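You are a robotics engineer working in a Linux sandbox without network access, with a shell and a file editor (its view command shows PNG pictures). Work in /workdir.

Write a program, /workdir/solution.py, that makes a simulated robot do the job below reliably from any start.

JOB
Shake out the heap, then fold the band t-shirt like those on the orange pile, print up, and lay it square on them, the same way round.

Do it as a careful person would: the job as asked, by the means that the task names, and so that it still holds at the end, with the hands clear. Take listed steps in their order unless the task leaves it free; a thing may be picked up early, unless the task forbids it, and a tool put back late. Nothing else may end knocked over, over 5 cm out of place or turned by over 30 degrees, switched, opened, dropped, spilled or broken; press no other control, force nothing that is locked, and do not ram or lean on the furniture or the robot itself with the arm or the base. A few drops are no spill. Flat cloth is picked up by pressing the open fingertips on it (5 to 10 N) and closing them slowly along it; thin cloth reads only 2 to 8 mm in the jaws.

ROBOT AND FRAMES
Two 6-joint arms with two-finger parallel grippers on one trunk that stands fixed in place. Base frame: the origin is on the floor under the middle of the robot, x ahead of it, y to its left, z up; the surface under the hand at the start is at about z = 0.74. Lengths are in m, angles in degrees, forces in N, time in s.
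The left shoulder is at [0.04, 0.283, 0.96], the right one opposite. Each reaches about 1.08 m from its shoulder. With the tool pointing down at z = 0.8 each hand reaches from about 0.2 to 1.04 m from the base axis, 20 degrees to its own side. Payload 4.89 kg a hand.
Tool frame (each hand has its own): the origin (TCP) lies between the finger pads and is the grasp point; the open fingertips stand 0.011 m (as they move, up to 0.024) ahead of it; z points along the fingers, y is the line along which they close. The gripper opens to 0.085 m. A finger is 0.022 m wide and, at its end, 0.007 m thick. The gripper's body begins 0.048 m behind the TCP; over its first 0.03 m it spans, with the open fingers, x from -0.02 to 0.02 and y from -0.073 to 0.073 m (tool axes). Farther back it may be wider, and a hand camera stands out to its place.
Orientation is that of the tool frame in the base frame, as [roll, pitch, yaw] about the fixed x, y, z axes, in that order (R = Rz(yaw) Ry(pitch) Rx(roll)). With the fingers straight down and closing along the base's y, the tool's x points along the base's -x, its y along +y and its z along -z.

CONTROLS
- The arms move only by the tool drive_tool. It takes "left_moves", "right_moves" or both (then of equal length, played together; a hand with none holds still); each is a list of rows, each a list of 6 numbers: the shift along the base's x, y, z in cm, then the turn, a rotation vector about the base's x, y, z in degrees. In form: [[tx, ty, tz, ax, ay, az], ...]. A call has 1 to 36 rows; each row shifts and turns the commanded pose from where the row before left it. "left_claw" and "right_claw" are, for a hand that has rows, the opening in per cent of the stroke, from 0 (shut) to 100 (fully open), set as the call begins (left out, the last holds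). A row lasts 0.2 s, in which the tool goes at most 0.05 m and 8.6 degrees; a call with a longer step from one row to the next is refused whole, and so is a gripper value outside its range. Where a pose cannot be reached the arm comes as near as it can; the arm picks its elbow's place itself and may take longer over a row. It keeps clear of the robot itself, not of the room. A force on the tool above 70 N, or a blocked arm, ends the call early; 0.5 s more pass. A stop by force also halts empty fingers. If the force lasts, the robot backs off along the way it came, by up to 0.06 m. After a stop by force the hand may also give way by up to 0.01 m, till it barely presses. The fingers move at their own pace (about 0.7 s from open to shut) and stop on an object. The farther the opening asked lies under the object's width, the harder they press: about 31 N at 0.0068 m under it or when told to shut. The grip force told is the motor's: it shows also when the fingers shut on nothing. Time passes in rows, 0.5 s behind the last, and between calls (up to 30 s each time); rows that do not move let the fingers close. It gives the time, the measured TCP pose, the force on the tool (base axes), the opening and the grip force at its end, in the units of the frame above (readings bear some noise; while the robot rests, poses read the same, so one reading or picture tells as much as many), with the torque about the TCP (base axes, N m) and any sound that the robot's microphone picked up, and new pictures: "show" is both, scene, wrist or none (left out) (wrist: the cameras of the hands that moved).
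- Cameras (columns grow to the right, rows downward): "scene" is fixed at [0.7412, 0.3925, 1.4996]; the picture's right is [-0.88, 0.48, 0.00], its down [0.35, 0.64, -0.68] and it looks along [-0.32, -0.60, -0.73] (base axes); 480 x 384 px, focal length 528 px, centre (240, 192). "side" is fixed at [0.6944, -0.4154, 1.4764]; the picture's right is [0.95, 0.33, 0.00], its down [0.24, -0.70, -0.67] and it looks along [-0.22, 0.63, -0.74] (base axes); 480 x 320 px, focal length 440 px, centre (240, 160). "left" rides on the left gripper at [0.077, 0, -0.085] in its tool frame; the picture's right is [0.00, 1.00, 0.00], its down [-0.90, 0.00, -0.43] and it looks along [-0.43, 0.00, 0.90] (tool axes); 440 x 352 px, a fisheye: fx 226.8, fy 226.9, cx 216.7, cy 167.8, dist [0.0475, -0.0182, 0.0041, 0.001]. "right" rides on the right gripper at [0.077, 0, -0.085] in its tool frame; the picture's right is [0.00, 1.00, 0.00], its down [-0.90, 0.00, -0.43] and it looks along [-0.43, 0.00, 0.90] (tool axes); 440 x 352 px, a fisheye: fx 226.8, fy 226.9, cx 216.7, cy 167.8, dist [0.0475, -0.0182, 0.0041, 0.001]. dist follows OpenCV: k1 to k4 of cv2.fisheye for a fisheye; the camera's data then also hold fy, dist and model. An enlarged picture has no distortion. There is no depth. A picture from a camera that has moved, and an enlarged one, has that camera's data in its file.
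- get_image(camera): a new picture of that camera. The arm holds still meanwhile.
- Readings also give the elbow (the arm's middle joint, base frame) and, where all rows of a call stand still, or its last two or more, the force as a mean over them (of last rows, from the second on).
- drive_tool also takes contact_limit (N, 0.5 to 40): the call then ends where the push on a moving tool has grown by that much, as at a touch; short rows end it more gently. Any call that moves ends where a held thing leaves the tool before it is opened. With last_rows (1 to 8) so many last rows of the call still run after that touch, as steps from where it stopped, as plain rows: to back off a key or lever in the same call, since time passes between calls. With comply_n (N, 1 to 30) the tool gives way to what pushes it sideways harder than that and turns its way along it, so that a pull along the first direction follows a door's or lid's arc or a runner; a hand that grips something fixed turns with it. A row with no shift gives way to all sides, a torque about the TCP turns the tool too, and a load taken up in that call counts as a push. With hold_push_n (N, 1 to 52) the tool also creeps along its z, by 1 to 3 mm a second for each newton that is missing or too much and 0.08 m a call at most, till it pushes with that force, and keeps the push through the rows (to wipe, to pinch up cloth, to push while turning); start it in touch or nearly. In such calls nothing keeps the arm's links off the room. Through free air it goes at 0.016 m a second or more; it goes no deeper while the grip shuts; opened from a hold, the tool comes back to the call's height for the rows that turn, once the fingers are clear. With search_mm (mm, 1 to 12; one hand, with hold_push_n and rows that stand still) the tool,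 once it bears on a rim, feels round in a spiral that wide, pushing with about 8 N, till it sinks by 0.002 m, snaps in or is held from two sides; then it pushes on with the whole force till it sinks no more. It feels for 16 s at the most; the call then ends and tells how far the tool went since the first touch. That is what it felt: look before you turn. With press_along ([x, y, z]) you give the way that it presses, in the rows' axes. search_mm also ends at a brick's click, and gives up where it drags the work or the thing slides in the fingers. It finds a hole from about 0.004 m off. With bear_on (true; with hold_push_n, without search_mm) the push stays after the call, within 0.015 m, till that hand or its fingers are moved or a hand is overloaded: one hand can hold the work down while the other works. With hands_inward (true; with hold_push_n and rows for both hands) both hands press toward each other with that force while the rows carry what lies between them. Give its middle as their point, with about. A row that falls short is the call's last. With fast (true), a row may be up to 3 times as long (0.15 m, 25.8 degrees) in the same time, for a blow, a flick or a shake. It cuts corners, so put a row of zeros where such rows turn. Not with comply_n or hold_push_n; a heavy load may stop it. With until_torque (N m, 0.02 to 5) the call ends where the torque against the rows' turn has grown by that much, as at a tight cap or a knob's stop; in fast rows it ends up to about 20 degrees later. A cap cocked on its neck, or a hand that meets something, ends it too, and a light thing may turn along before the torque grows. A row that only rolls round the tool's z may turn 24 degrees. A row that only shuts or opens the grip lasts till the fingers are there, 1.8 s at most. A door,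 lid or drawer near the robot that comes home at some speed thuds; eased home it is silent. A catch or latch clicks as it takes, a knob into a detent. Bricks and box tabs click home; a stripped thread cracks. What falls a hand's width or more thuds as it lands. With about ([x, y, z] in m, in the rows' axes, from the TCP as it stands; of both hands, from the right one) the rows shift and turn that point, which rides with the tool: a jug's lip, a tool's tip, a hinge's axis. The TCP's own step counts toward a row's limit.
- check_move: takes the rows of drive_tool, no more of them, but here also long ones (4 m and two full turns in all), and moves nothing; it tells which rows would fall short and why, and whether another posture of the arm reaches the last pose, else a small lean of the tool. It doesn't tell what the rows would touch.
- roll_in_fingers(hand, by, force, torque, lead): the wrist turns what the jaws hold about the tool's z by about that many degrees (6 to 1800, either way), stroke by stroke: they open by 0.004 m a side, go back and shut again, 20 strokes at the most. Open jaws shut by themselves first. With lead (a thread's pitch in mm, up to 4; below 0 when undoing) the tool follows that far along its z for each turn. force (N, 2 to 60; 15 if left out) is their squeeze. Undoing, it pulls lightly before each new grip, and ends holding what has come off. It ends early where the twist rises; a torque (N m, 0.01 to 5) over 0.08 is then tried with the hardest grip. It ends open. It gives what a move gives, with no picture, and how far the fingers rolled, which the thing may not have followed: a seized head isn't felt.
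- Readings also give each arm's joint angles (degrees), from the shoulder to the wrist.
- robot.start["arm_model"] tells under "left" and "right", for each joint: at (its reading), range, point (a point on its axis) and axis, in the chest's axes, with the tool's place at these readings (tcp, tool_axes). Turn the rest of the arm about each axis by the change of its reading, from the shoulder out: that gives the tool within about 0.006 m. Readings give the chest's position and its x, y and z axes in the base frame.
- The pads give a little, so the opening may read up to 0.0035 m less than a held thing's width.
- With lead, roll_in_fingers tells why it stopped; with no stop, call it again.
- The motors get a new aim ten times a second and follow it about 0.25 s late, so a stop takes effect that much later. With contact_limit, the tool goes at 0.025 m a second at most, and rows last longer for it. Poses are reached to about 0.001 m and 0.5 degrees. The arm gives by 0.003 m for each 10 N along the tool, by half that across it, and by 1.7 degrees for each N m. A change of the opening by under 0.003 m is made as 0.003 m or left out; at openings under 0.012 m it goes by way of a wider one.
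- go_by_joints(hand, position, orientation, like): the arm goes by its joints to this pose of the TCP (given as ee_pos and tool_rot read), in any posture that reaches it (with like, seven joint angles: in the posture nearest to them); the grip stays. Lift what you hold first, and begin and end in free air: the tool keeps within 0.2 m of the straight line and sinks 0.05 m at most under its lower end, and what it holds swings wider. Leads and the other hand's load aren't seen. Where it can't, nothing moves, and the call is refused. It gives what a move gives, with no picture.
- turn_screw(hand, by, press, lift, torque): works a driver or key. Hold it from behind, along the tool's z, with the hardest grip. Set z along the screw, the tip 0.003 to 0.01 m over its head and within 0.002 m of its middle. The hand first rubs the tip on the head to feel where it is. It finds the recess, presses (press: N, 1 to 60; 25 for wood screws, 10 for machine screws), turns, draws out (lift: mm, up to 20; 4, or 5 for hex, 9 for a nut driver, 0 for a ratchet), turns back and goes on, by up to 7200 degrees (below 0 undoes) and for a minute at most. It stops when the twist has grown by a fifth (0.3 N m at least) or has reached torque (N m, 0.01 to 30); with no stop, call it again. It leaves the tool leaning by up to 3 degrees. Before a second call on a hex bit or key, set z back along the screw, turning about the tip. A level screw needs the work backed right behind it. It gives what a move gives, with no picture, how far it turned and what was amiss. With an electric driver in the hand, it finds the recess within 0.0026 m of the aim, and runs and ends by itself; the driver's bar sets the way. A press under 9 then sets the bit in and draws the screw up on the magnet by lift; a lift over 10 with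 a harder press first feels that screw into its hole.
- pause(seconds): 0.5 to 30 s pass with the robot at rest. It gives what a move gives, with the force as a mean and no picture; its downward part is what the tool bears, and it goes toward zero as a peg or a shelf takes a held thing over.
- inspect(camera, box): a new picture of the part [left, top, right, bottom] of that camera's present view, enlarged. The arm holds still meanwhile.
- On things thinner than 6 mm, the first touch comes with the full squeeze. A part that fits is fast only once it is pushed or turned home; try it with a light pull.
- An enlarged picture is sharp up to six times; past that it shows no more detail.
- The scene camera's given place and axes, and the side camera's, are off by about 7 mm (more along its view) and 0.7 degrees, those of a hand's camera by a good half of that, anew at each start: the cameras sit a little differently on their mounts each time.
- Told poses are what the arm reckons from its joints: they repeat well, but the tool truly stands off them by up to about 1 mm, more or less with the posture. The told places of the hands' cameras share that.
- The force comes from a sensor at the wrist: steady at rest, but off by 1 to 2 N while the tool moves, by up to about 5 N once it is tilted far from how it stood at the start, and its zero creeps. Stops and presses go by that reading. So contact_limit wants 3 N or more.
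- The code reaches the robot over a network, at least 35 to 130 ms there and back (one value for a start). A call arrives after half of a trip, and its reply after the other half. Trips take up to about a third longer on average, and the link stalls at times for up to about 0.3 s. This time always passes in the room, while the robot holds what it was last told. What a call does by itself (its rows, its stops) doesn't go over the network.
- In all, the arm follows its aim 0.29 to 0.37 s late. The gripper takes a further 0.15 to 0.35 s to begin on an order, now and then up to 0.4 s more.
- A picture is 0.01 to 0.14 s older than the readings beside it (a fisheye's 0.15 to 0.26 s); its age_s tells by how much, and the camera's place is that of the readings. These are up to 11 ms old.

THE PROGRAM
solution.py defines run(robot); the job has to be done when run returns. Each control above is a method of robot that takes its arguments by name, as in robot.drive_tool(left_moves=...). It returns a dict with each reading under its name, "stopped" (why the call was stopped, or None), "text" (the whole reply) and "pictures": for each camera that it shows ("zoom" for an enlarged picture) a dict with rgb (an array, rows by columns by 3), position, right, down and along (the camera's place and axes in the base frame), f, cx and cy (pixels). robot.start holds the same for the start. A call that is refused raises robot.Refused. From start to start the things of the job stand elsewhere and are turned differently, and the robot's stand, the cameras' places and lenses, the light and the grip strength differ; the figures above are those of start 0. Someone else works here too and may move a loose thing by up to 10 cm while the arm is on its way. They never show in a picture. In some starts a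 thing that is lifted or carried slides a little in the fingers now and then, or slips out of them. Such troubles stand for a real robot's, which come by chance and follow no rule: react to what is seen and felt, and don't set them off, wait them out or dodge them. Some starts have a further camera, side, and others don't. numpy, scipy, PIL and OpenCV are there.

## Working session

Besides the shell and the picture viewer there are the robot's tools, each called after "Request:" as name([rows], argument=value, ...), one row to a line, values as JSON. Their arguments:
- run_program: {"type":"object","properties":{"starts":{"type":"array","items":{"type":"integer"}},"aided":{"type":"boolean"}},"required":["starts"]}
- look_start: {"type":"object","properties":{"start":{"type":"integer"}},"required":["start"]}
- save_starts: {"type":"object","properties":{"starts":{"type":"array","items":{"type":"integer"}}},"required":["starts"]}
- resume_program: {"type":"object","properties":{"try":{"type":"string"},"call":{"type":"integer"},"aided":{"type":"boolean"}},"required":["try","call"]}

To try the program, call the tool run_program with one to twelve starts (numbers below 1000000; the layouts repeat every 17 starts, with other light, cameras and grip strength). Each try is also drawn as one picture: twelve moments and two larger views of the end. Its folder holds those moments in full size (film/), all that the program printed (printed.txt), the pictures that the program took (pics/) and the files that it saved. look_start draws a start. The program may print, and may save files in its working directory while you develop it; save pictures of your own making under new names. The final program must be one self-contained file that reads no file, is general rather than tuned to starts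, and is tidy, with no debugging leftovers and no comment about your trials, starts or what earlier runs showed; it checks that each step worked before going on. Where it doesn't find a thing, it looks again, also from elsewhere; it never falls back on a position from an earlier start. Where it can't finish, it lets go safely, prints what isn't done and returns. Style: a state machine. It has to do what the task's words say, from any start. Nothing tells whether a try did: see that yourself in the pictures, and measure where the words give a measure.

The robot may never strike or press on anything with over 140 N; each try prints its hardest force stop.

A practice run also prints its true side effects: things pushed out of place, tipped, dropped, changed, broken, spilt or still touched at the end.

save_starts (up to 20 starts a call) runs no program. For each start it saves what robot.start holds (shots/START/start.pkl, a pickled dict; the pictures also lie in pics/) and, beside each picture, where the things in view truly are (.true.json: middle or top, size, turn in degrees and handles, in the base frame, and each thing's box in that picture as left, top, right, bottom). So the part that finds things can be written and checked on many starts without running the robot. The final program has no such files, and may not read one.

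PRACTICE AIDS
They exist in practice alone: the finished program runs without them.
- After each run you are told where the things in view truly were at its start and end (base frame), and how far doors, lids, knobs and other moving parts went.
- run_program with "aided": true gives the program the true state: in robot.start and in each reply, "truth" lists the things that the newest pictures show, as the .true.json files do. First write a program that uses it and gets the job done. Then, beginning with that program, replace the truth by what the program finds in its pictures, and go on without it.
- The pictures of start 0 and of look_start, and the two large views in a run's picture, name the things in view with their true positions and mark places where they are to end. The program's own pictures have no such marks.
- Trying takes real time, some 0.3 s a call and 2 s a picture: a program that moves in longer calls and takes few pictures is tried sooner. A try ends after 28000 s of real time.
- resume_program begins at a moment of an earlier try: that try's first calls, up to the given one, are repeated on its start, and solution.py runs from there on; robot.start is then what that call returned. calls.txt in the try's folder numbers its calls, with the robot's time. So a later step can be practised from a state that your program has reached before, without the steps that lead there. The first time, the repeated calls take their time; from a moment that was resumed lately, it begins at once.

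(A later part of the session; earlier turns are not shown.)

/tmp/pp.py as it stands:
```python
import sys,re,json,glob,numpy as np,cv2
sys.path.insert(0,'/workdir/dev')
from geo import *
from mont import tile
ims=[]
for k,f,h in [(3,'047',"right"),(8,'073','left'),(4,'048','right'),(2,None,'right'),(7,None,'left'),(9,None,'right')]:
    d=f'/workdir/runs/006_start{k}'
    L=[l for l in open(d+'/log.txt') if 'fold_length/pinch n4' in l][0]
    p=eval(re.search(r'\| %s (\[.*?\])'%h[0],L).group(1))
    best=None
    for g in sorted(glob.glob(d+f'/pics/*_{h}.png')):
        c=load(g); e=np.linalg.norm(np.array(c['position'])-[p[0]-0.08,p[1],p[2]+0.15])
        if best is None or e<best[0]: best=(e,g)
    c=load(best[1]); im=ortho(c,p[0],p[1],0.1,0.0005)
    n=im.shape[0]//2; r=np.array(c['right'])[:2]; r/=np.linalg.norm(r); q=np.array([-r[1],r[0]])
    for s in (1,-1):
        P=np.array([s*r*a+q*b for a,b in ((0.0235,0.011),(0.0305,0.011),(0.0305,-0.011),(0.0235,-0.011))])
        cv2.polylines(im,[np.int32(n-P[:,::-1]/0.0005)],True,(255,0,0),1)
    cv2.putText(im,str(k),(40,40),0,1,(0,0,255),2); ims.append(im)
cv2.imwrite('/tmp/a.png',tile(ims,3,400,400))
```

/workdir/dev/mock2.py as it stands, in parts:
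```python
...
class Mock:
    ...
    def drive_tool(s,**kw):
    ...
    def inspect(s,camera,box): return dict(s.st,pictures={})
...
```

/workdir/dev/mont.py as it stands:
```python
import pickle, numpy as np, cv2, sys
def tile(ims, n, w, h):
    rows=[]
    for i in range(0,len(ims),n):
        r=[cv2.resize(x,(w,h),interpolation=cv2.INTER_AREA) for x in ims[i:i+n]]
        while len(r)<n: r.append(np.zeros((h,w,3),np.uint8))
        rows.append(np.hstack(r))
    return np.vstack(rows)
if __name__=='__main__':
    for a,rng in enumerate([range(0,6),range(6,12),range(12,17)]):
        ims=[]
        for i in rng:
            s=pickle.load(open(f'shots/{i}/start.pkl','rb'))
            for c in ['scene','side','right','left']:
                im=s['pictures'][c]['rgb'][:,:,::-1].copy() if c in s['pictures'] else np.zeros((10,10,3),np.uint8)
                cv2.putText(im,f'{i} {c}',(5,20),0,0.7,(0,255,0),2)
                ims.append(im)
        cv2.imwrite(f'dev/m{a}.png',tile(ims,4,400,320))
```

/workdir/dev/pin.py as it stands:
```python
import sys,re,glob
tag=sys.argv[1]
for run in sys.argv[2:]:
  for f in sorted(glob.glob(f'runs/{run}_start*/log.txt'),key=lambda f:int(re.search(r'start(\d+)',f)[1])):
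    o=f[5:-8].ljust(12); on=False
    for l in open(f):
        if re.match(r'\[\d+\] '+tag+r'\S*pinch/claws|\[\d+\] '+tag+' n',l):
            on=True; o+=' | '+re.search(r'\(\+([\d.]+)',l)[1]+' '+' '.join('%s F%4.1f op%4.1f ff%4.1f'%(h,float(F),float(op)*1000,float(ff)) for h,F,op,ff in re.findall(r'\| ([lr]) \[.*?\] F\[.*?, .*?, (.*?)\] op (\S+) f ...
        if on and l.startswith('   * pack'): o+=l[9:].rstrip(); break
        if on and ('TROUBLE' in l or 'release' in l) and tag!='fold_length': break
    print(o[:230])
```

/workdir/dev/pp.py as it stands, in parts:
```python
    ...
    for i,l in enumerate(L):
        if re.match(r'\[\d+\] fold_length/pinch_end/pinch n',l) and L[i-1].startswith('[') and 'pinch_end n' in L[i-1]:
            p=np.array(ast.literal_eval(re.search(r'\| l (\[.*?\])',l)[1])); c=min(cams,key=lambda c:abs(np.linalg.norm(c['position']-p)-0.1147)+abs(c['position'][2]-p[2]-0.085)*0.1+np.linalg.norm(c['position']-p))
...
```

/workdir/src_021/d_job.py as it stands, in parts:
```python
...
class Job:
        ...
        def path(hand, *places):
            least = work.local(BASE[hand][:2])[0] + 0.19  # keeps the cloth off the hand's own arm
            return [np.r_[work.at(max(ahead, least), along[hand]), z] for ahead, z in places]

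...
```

View /tmp/a.png

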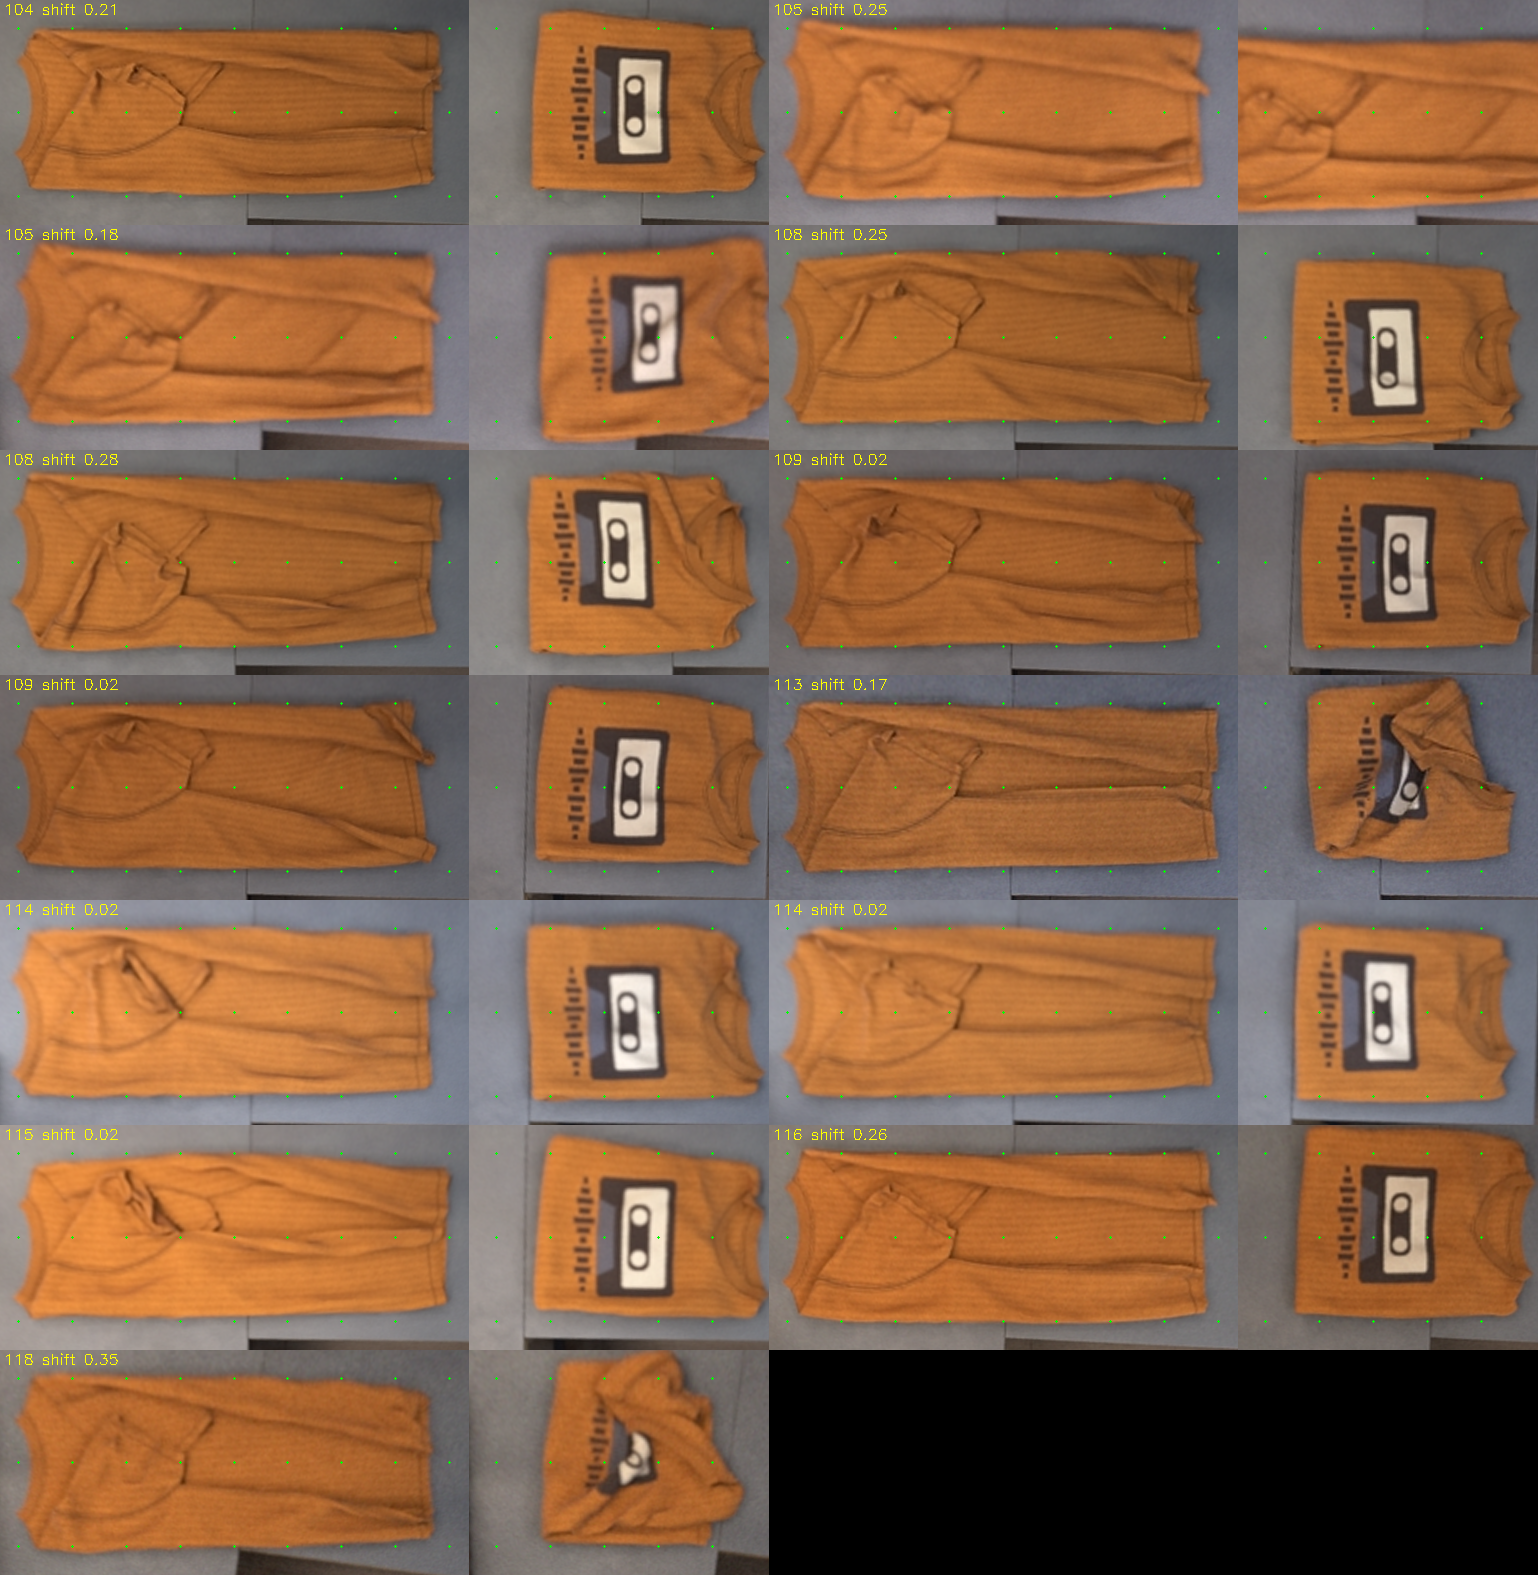

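View /tmp/b.png

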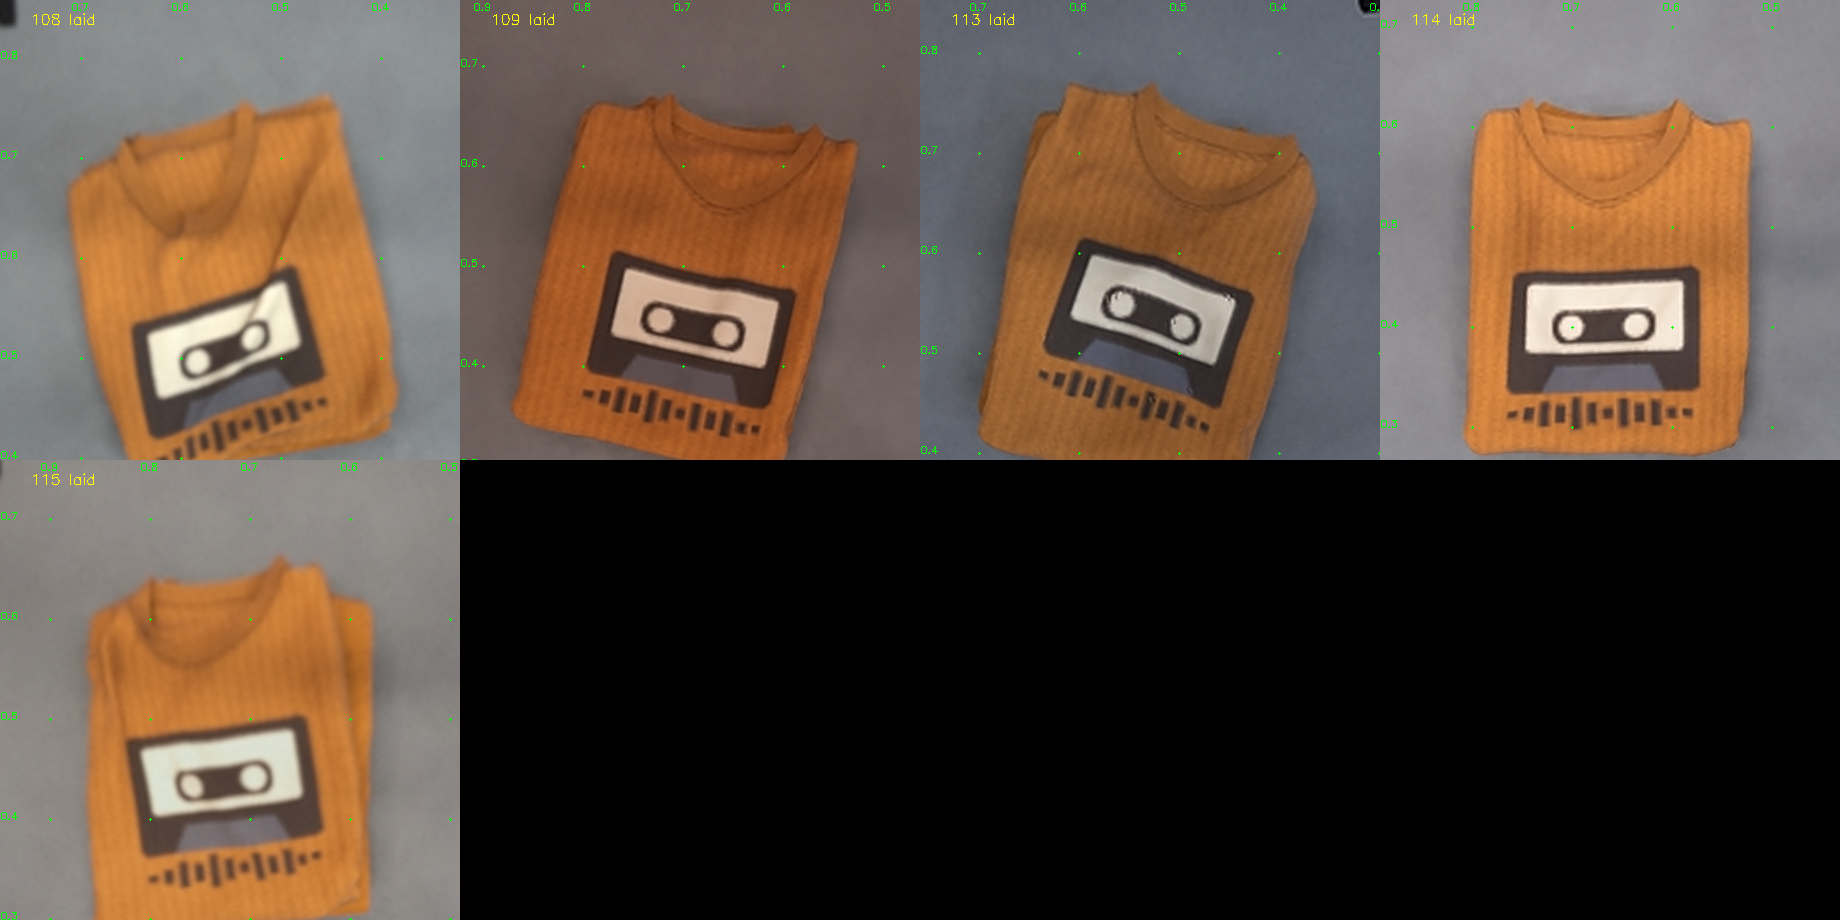

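```bash
cd /workdir; for k in 113 118 108; do echo == $k; tac runs/021_start$k/log.txt | grep -v "   P " | awk '/fold_length n/{n++} {a[NR]=$0} n==1&&!d{d=NR} END{for(i=d+1;i>=d-7;i--) print a[i]}' | cut -c1-330; done; ls runs/021_start118/film runs/021_start118
```

```text
== 113
[133] fold_length check_move every row is in reach
[134] fold_length n23 clk 324.7 (+5.3) real 105 | l [0.8241, -0.2134, 0.7894] F[-1.2, 1.3, 0.8] op 0.0024 ff 24.4 | r [0.6027, -0.2189, 0.7892] F[0.4, 1.1, -0.8] op 0.0032 ff 24.6 
[135] fold_length/withdraw/release/claws n1 clk 326.2 (+1.5) real 24 | l [0.8241, -0.2132, 0.7891] F[-0.9, 1.0, 0.7] op 0.0252 ff 0.0 | r [0.6027, -0.2189, 0.789] F[0.3, 1.1, -1.0] op 0.026 ff 0.0 
[136] fold_length/withdraw n3 clk 327.5 (+1.3) real 21 | l [0.8219, -0.2603, 0.8158] F[-1.5, 2.1, 0.1] op 0.0256 ff 0.6 | r [0.6036, -0.2694, 0.8142] F[0.2, 0.7, -1.5] op 0.026 ff 0.1 
[137] fold_length/withdraw n3 clk 329.6 (+2.1) real 37 | l [0.8222, -0.2587, 0.9158] F[-1.3, 1.0, 0.4] op 0.0256 ff 0.0 | r [0.4165, -0.3213, 0.8965] F[0.2, 0.3, -0.4] op 0.026 ff 0.1 
[138] assess/look n11 clk 332.6 (+3.0) real 43 | l [0.5426, 0.5436, 1.1917] F[-0.3, 0.0, 0.0] op 0.0853 ff 0.0 | r [0.6093, -0.0871, 1.3556] F[0.7, -0.1, 0.2] op 0.0853 ff 0.0 
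      T {'centre': [0.743, -0.075, 0.758], 'corners': [[0.614, 0.053, 0.768], [0.62, -0.247, 0.749], [0.869, -0.178, 0.755], [0.858, 0.075, 0.76]], 'top_z': 0.807, 'own_corners': [[0.775, -0.183, 0.747], [0.724, -0.175, 0.749], [0.745, -0.094, 0.749], [0.708, -0.161, 0.765]], 'lies_open': 0.23, 'neck': [0.73, -0.183, 0.777]}
   * pile [0.555 0.544] -12.8 (array([0.556, 0.543]), -12.7, np.float64(0.349), np.float64(0.277))
   * assess -83.9 0.324 0.292 0.818 True
== 118
[39] fold_length check_move every row is in reach
[40] fold_length n28 clk 100.4 (+7.2) real 181 | l [0.91, -0.1121, 0.7905] F[1.9, -0.1, 0.5] op 0.0025 ff 7.6 | r [0.6687, -0.1444, 0.7896] F[1.1, 3.9, 0.1] op 0.0048 ff 22.7 
[41] fold_length/withdraw/release/claws n1 clk 101.7 (+1.3) real 22 | l [0.91, -0.1121, 0.7905] F[2.6, -0.5, 0.5] op 0.0255 ff 0.1 | r [0.6688, -0.1443, 0.7896] F[0.6, 3.4, -0.2] op 0.0255 ff 0.0 
[42] fold_length/withdraw n3 clk 103.1 (+1.4) real 25 | l [0.9127, -0.1594, 0.8168] F[3.3, 0.1, 0.6] op 0.0255 ff 0.4 | r [0.6751, -0.1934, 0.8148] F[0.6, 3.2, -0.3] op 0.0255 ff 0.1 
[43] fold_length/withdraw n3 clk 105.2 (+2.1) real 33 | l [0.9115, -0.1583, 0.915] F[3.9, 0.2, 0.7] op 0.0255 ff 0.4 | r [0.4867, -0.2637, 0.8951] F[0.5, 3.5, -0.3] op 0.0255 ff 0.0 
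[44] assess/look n9 clk 108.6 (+3.4) real 50 | l [0.6606, 0.4172, 1.1928] F[0.1, 0.1, 0.3] op 0.0848 ff 0.1 | r [0.6053, -0.0415, 1.3575] F[0.1, 1.6, -0.7] op 0.0851 ff 0.1 
      T {'centre': [0.791, 0.016, 0.758], 'corners': [[0.625, 0.143, 0.758], [0.654, -0.119, 0.745], [0.887, -0.095, 0.753], [0.907, 0.155, 0.759]], 'top_z': 0.807, 'own_corners': [[0.789, -0.108, 0.748], [0.724, -0.112, 0.754], [0.824, -0.018, 0.752], [0.82, -0.042, 0.768]], 'lies_open': 0.24, 'neck': [0.788, -0.043, 0.786]}
   * pile [0.672 0.419] 11.4 (array([0.674, 0.417]), 11.2, np.float64(0.354), np.float64(0.282))
   * assess -83.9 0.322 0.315 0.781 True
== 108
[142] fold_length check_move every row is in reach
[143] fold_length n26 clk 359.4 (+6.8) real 105 | l [0.8299, -0.2155, 0.7902] F[-1.7, 0.7, -0.7] op 0.002 ff 10.4 | r [0.5889, -0.21, 0.7885] F[2.1, 0.9, 0.8] op 0.0035 ff 33.6 
[144] fold_length/withdraw/release/claws n1 clk 360.8 (+1.4) real 21 | l [0.83, -0.2154, 0.7901] F[-0.5, 0.2, -1.1] op 0.0254 ff 0.1 | r [0.589, -0.2099, 0.7885] F[0.9, 0.9, 0.1] op 0.0257 ff 0.0 
[145] fold_length/withdraw n3 clk 362.2 (+1.4) real 17 | l [0.8267, -0.2627, 0.816] F[-0.9, 1.2, -2.3] op 0.0254 ff 0.1 | r [0.5892, -0.2598, 0.8124] F[0.3, 0.3, 0.2] op 0.0257 ff 0.0 
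[146] fold_length/withdraw n3 clk 363.6 (+1.4) real 6 | l [0.8267, -0.263, 0.9168] F[-0.6, 0.7, -2.2] op 0.0254 ff 0.2 | r [0.404, -0.3157, 0.8951] F[0.4, -0.3, 0.2] op 0.0257 ff 0.0 
[147] assess/look n11 clk 366.7 (+3.1) real 5 | l [0.5597, 0.5483, 1.1928] F[0.5, -0.4, -0.3] op 0.085 ff 0.2 | r [0.6026, -0.085, 1.3549] F[-0.2, 0.0, 0.0] op 0.085 ff 0.1 
      T {'centre': [0.715, -0.06, 0.754], 'corners': [[0.571, 0.088, 0.754], [0.594, -0.247, 0.744], [0.856, -0.206, 0.748], [0.843, 0.083, 0.764]], 'top_z': 0.8, 'own_corners': [[0.758, -0.208, 0.748], [0.664, -0.183, 0.749], [0.719, -0.082, 0.745], [0.686, -0.067, 0.753]], 'lies_open': 0.29, 'neck': [0.733, -0.256, 0.746]}
   * pile [0.572 0.549] 6.9 (array([0.572, 0.548]), 6.9, np.float64(0.345), np.float64(0.275))
   * assess -90.0 0.36 0.291 0.91 True
runs/021_start118:
calls.txt
film
film.png
log.txt
pics
printed.txt
solution.py

runs/021_start118/film:
00_0s.png
01_23s.png
02_43s.png
03_69s.png
04_100s.png
05_126s.png
06_161s.png
07_191s.png
08_238s.png
09_298s.png
10_350s.png
11_434s.png
```

```bash
cd /workdir; sed -n 38,46p runs/021_start118/calls.txt | cut -c1-420; cat > solution.py <<'E'
import numpy as np
def run(robot):
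    S=[0.]*6
    def show(r,t):
        print(t,r['clock'],r['left_ee_pos'],r['left_tool_rot'],r['left_ft_force'],r['left_opening'],r['left_finger_force'])
    def pics():
        robot.inspect(camera='left',box=[120,120,320,300]); robot.inspect(camera='scene',box=[0,130,200,290])
    show(robot.start,'start'); pics()
    r=robot.drive_tool(left_moves=[S],right_moves=[S],left_claw=30,right_claw=30); show(r,'open'); pics()
    d=np.array([0.139,-0.99])
    for a,z in ((2.4,0),(2.1,0.4),(0.5,2.1)):
        row=[*(a*d).tolist(),z,0,0,0]
        r=robot.drive_tool(left_moves=[row],right_moves=[row]); show(r,'stroke'); pics()
    r=robot.drive_tool(left_moves=[[0,0,3.3,0,0,0]]*3,right_moves=[[-4,-2,2,0,0,0]]*3); show(r,'up'); pics()
    r=robot.drive_tool(left_moves=[S]*3,left_claw=100); show(r,'wide'); pics()
E
```

```text
38 93.2 s drive_tool
39 93.3 s check_move
40 100.4 s drive_tool
41 101.7 s drive_tool
42 103.1 s drive_tool
43 105.2 s drive_tool
44 108.6 s drive_tool
45 108.7 s inspect
46 110.6 s drive_tool
```

Request:
resume_program(try="021_start118", call=40, aided=true)

```text
start 118: the program ran to its end; ended at 111 s after 20 calls; force stops 0; side effects: band tee is still touched; picture: runs/022_start118/film.png
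truly, at the start (base frame, m): band t-shirt middle [0.825, -0.162, 0.784], its own corners (two of the hem, then the upper outer ends) [[0.836, -0.068, 0.744], [0.841, -0.177, 0.742], [0.716, -0.057, 0.752], [0.898, -0.108, 0.741]], the middle of its top edge [0.771, -0.264, 0.744], 12% lying open; folded band t-shirt middle [0.674, 0.418, 0.769], turned -78.0 degrees
truly, at the end (base frame, m): band t-shirt middle [0.781, 0.019, 0.759], its own corners (two of the hem, then the upper outer ends) [[0.789, -0.102, 0.748], [0.724, -0.108, 0.754], [0.821, -0.01, 0.755], [0.773, -0.035, 0.756]], the middle of its top edge [0.803, -0.14, 0.807], 27% lying open
start 100.4 [0.9101, -0.1121, 0.7906] [-177.6, 27.3, 170.6] [1.9, -0.1, 0.5] 0.0025 7.8
open 102.0 [0.9101, -0.1121, 0.7906] [-177.6, 27.3, 170.6] [2.3, -0.3, 0.6] 0.0255 0.1
stroke 103.9 [0.9128, -0.1354, 0.79] [-177.6, 27.3, 170.6] [2.1, 0.5, 0.7] 0.0255 0.1
stroke 105.8 [0.9127, -0.1416, 0.7912] [-177.6, 27.4, 170.6] [2.9, 0.3, 0.4] 0.0255 0.3
stroke 107.1 [0.912, -0.144, 0.8027] [-177.5, 27.6, 170.6] [2.4, 0.8, -0.1] 0.0255 0.2
up 108.4 [0.91, -0.1431, 0.8575] [-177.4, 27.8, 170.6] [2.2, 0.7, 0.2] 0.0255 0.0
wide 110.8 [0.9102, -0.1429, 0.8578] [-177.4, 27.8, 170.6] [2.7, 0.1, 0.1] 0.0848 0.0
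```

```bash
cd /workdir; ls runs/022_start118/pics/*.png; python - <<'E'
import glob,cv2,sys
sys.path.insert(0,'dev')
from mont import tile
fs=sorted(glob.glob('runs/022_start118/pics/*_zoom.png'))
ims=[cv2.resize(cv2.imread(f),(420,360)) for f in fs]
cv2.imwrite('/tmp/a.png',tile(ims,4,420,360))
E
```

```text
runs/022_start118/pics/057_zoom.png
runs/022_start118/pics/058_zoom.png
runs/022_start118/pics/060_zoom.png
runs/022_start118/pics/061_zoom.png
runs/022_start118/pics/063_zoom.png
runs/022_start118/pics/064_zoom.png
runs/022_start118/pics/067_zoom.png
runs/022_start118/pics/068_zoom.png
runs/022_start118/pics/070_zoom.png
runs/022_start118/pics/071_zoom.png
runs/022_start118/pics/073_zoom.png
runs/022_start118/pics/074_zoom.png
runs/022_start118/pics/076_zoom.png
runs/022_start118/pics/077_zoom.png
```

View /tmp/a.png

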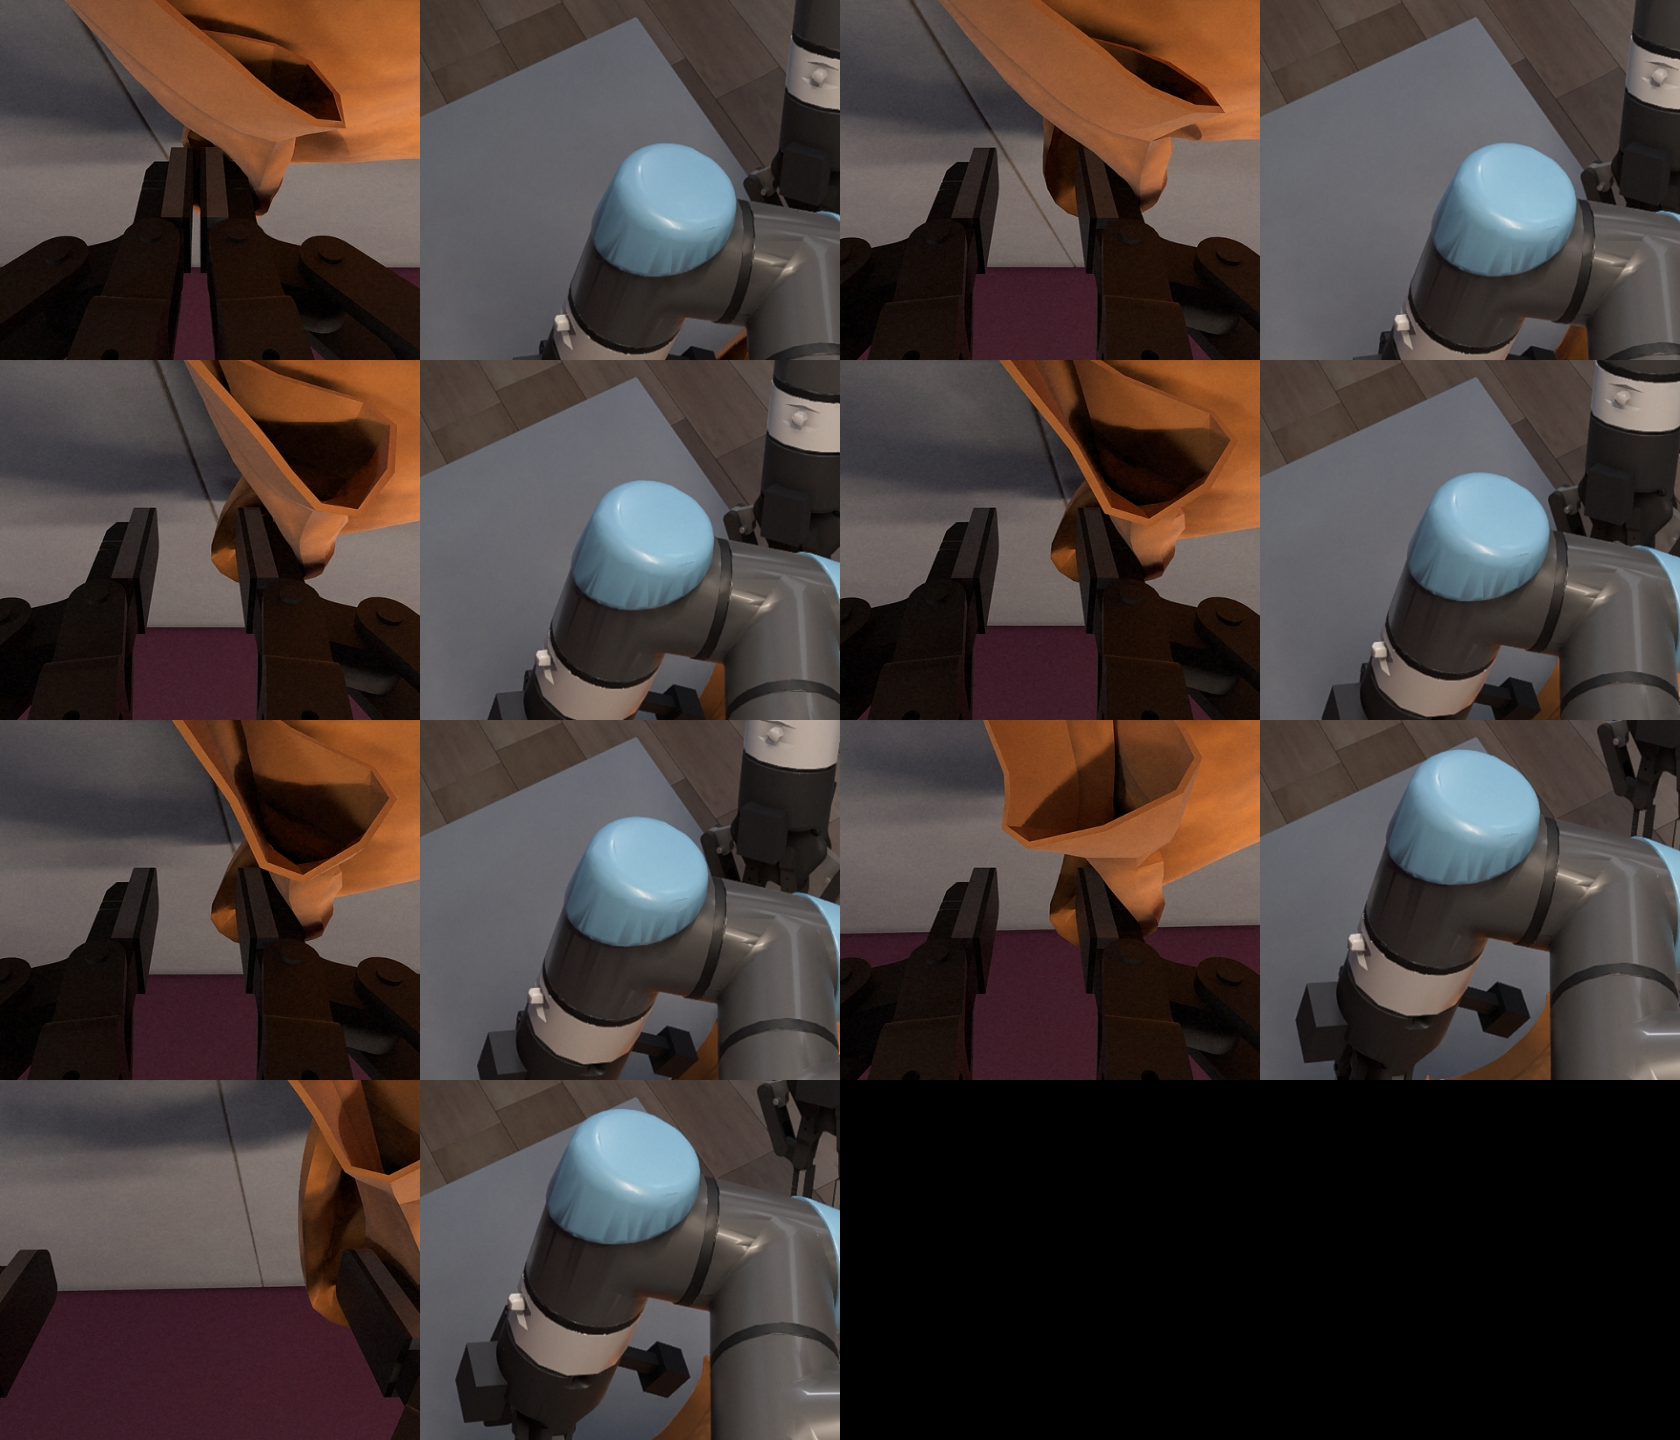

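```bash
cd /workdir; for r in 012 013 014 015 016 017 018 019 020; do f=$(ls -d runs/${r}_start* | head -1); echo $r $(grep -E "^(FAR_GRIP|END_GRIP|GRIPS|BITE|END_BITE|PINCH_CLAW)" $f/solution.py | cut -c1-90); done; python dev/pin.py fold_length 014 015 016 017 | cut -c1-200; grep -n -A22 "def fold_length" runs/016_start*/solution.py | head -30 | cut -d- -f3- | cut -c1-160
```

```text
012
013 PINCH_CLAW = 55 BITE = 0.014
014 PINCH_CLAW = 55
015 PINCH_CLAW = 55
016 PINCH_CLAW = 55
017 PINCH_CLAW = 55
018 PINCH_CLAW = 55
019 PINCH_CLAW = 55 FAR_GRIP, NEAR_GRIP = (0.022, 0.02, 0.728), (0.024, 0.014, 0.714) # inset, bite, the coll
020 PINCH_CLAW = 55 FAR_GRIP, NEAR_GRIP = (0.022, 0.02, 0.728), (0.024, 0.014, 0.714) # inset, bite, the coll
014_start0  
014_start3  
014_start4  
014_start5  
014_start9  
014_start11 
014_start12 
014_start15 
015_start0  
015_start3  
015_start4  
015_start5  
015_start9  
015_start11 
015_start12 
015_start15 
016_start0   | 5.7 l F 8.2 op 2.7 ff 7.5 r F 5.0 op 4.8 ff20.0 | 4.8 l F 1.6 op 2.3 ff 7.1 r F-1.5 op 4.4 ff19.4 -96.7 0.353 0.295 0.893 [ 0.16  -0.004] 0.0082
016_start2   | 3.1 l F 8.3 op 4.0 ff26.0 r F 6.5 op 4.0 ff26.3 | 5.1 l F 0.7 op 2.7 ff25.9 r F 1.3 op 4.0 ff25.9 -94.2 0.339 0.267 0.91 [ 0.148 -0.006] 0.0095
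016_start3  
016_start4   | 3.3 l F 6.4 op 3.3 ff23.4 r F 7.4 op 3.3 ff24.1 | 5.3 l F-0.3 op 3.3 ff23.9 r F 2.3 op 3.3 ff24.0 -94.8 0.353 0.298 0.917 [0.154 0.003] 0.0092
016_start5   | 2.8 l F 7.2 op 4.4 ff24.9 r F 5.2 op 2.9 ff25.1 | 5.7 l F 0.4 op 4.0 ff25.0 r F 0.6 op 2.9 ff25.0 -96.1 0.347 0.298 0.894 [ 0.148 -0.019] 0.0091
016_start6   | 5.8 l F 6.0 op 4.0 ff 7.0 r F 5.9 op 3.6 ff23.1 | 5.6 l F-0.1 op 3.2 ff 6.3 r F 0.9 op 3.6 ff24.1 -94.6 0.344 0.295 0.912 [0.142 0.005] 0.0096
016_start7   | 5.8 l F 8.1 op 4.0 ff 7.7 r F 5.4 op 3.6 ff32.7 | 4.7 l F 0.5 op 3.6 ff 4.6 r F 1.3 op 3.6 ff33.4 -90.0 0.33 0.273 0.886 [ 0.143 -0.002] 0.009
016_start8   | 2.4 l F 7.9 op 0.0 ff16.7 r F 6.4 op 3.6 ff19.9 | 3.8 l F12.1 op 2.8 ff20.0 | 4.8 l F-0.5 op 2.4 ff19.2 r F 3.0 op 3.6 ff19.8 -90.0 0.321 0.285 0.902 [0.141 0.001] 0.0085
016_start9   | 2.9 l F 6.6 op 4.0 ff20.6 r F 6.1 op 3.5 ff21.1 | 5.0 l F 1.3 op 4.0 ff20.4 r F-0.2 op 3.5 ff21.1 -94.8 0.345 0.284 0.926 [ 0.151 -0.   ] 0.0088
016_start10  | 5.7 l F 7.9 op 2.9 ff 7.9 r F 6.3 op 3.6 ff33.1 | 5.7 l F 0.3 op 2.1 ff 6.9 r F 0.8 op 3.2 ff34.0 -90.7 0.332 0.283 0.917 [ 0.131 -0.004] 0.0095
016_start12  | 5.8 l F 9.3 op 4.2 ff 3.9 r F 3.2 op 4.9 ff20.5 | 4.9 l F 0.7 op 1.9 ff20.6 r F 0.4 op 4.9 ff21.0 -90.8 0.336 0.279 0.923 [0.14  0.003] 0.0088
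016_start15  | 2.4 l F10.5 op 3.6 ff20.9 r F 4.4 op 2.7 ff20.7 | 5.0 l F-0.2 op 2.7 ff20.3 r F 1.6 op 3.2 ff20.7 -98.1 0.336 0.294 0.929 [ 0.144 -0.001] 0.0092
017_start0   | 5.7 l F 8.6 op 2.7 ff 5.9 r F 4.2 op 3.6 ff30.6 | 3.4 l F 0.3 op 0.0 ff25.1 r F-2.3 op 3.6 ff31.0
017_start3   | 2.9 l F11.2 op 6.0 ff15.2 r F 7.0 op 4.1 ff19.6 | 5.3 l F 2.7 op 4.8 ff13.9 r F 1.3 op 4.1 ff19.5 -87.8 0.343 0.286 0.874 [ 0.146 -0.004]
017_start5  
017_start7   | 3.3 l F 8.6 op 3.2 ff33.2 r F 3.7 op 4.4 ff32.7 | 4.7 l F 1.2 op 2.8 ff32.9 r F 0.9 op 4.4 ff32.5 -87.5 0.347 0.264 0.906 [0.156 0.003]
017_start9   | 5.7 l F 8.4 op 2.0 ff 5.4 r F 5.5 op 4.0 ff21.0 | 5.8 l F 0.9 op 1.1 ff 2.6 r F-0.5 op 3.5 ff20.9 -81.6 0.341 0.28 0.913 [0.149 0.012]
017_start10  | 5.8 l F 9.1 op 4.4 ff10.4 r F 4.1 op 3.2 ff33.8 | 6.0 l F 0.0 op 3.6 ff 7.0 r F 0.1 op 3.2 ff33.7 -85.9 0.346 0.282 0.917 [0.151 0.001]
017_start11  | 5.7 l F 7.2 op 2.1 ff14.2 r F 6.0 op 3.6 ff35.5 | 5.4 l F 1.1 op 2.1 ff14.6 r F 0.8 op 3.6 ff35.5 -83.8 0.345 0.28 0.874 [ 0.148 -0.02 ]
017_start12  | 5.8 l F10.2 op 3.0 ff 3.8 r F 4.9 op 4.6 ff 4.0 | 5.0 l F 0.2 op 1.5 ff20.7 r F 0.3 op 4.6 ff 4.1 -85.8 0.347 0.285 0.894 [0.147 0.   ]
017_start13  | 5.7 l F 8.9 op 5.9 ff 7.7 r F 6.0 op 3.1 ff40.6 | 4.7 l F 2.0 op 2.8 ff41.0 r F 0.7 op 3.1 ff40.8 -87.6 0.348 0.291 0.916 [ 0.157 -0.002]
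017_start14  | 3.0 l F 6.1 op 3.5 ff40.1 r F 5.2 op 3.1 ff39.4 | 5.5 l F 1.2 op 3.5 ff39.5 r F 1.7 op 3.1 ff40.1 -86.2 0.338 0.274 0.915 [0.148 0.   ]
017_start15  | 2.7 l F 8.9 op 3.2 ff20.5 r F 6.1 op 3.6 ff21.2 | 4.9 l F-0.1 op 2.4 ff20.6 r F 1.8 op 3.2 ff20.6 -90.7 0.348 0.288 0.91 [ 0.155 -0.005]
017_start16 
runs/016_start0/solution.py:846:    def fold_length(self):
        """Roll the collar half over the hem half, so that the print comes on top and the sleeves stay inside."""
        arms = self.arms
        self.see_shirt(self.picture, self.shirt, TABLE_Z + 0.01)
        box = Box(self.outline, self.work.left)
        shape = box.local(self.outline)
        top = shape[:, 0].max()
        near, far = (edge_line(shape, np.linspace(top - 0.07, top - 0.62, 14), sign) for sign in (1, -1))
        middle = (near + far) / 2
        strip = Frame(box.at(top, middle(top)), box.angle + math.degrees(middle[1]))
        shape = strip.local(self.outline)
        dbg('widths', [(edge(shape, 0, s, 1) - edge(shape, 0, s, -1)).round(3).item() for s in (-0.06, -0.1, -0.2, -0.3, -0.4, -0.5, -0.6)])
        starts, ends = {}, {}
        for hand in HANDS:
            inset, bite, further = COLLAR_GRIP[hand]
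            across = edge(shape, 0, -0.07, -SIDE[hand]) + inset * SIDE[hand]
            along = edge(shape, 1, across, 1) - bite
            starts[hand] = strip.at(along, across)
            ends[hand] = strip.at(-STRIP_LENGTH - further - along, across - 0.003 * SIDE[hand])

        # The strip is first drawn along itself, so far that the left hand can finish the fold.
        steps = np.arange(0.03, 0.45, 0.01)
        least, enough = (next((s for s in steps if distance('left', ends['left'] + s * strip.ahead) < reach), steps[-1])

runs/016_start10/solution.py:846:    def fold_length(self):
        """Roll the collar half over the hem half, so that the print comes on top and the sleeves stay inside."""
        arms = self.arms
        self.see_shirt(self.picture, self.shirt, TABLE_Z + 0.01)
        box = Box(self.outline, self.work.left)
        shape = box.local(self.outline)
```

```bash
cd /workdir; for r in 016 017 018; do f=$(ls -d runs/${r}_start* | head -1); echo $r $(grep -E "^COLLAR_GRIP" $f/solution.py | cut -c1-150); done; sed -i "s#fold_length/pinch_end/pinch n',l) and L\[i-1\].startswith('\[') and 'pinch_end n' in L\[i-1\]#fold_length/(pinch_end/)?pinch n',l) and L[i+1].startswith('      ')#" dev/pp.py; python dev/pp.py /tmp/a.png 016_0 016_2 016_4 016_5 016_6 016_7 016_8 016_9 016_10 016_12 016_15 017_0 017_3 017_7 017_9 017_10 017_11 017_12 017_13 017_14 017_15 018_0 018_2 018_3 018_4 018_5 018_6 018_10 018_11 018_12 018_13 018_15 019_23 019_25 019_33 019_50
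```

```text
016 COLLAR_GRIP = {'left': (0.018, 0.018, 0.03), 'right': (0.024, 0.013, 0.013)}
017 COLLAR_GRIP = {'left': (0.022, 0.02, 0.704), 'right': (0.024, 0.014, 0.7)} # inset, bite, the collar's way in the fold
018 COLLAR_GRIP = {'left': (0.022, 0.02, 0.724), 'right': (0.024, 0.014, 0.72)} # inset, bite, the collar's way in the fold
```

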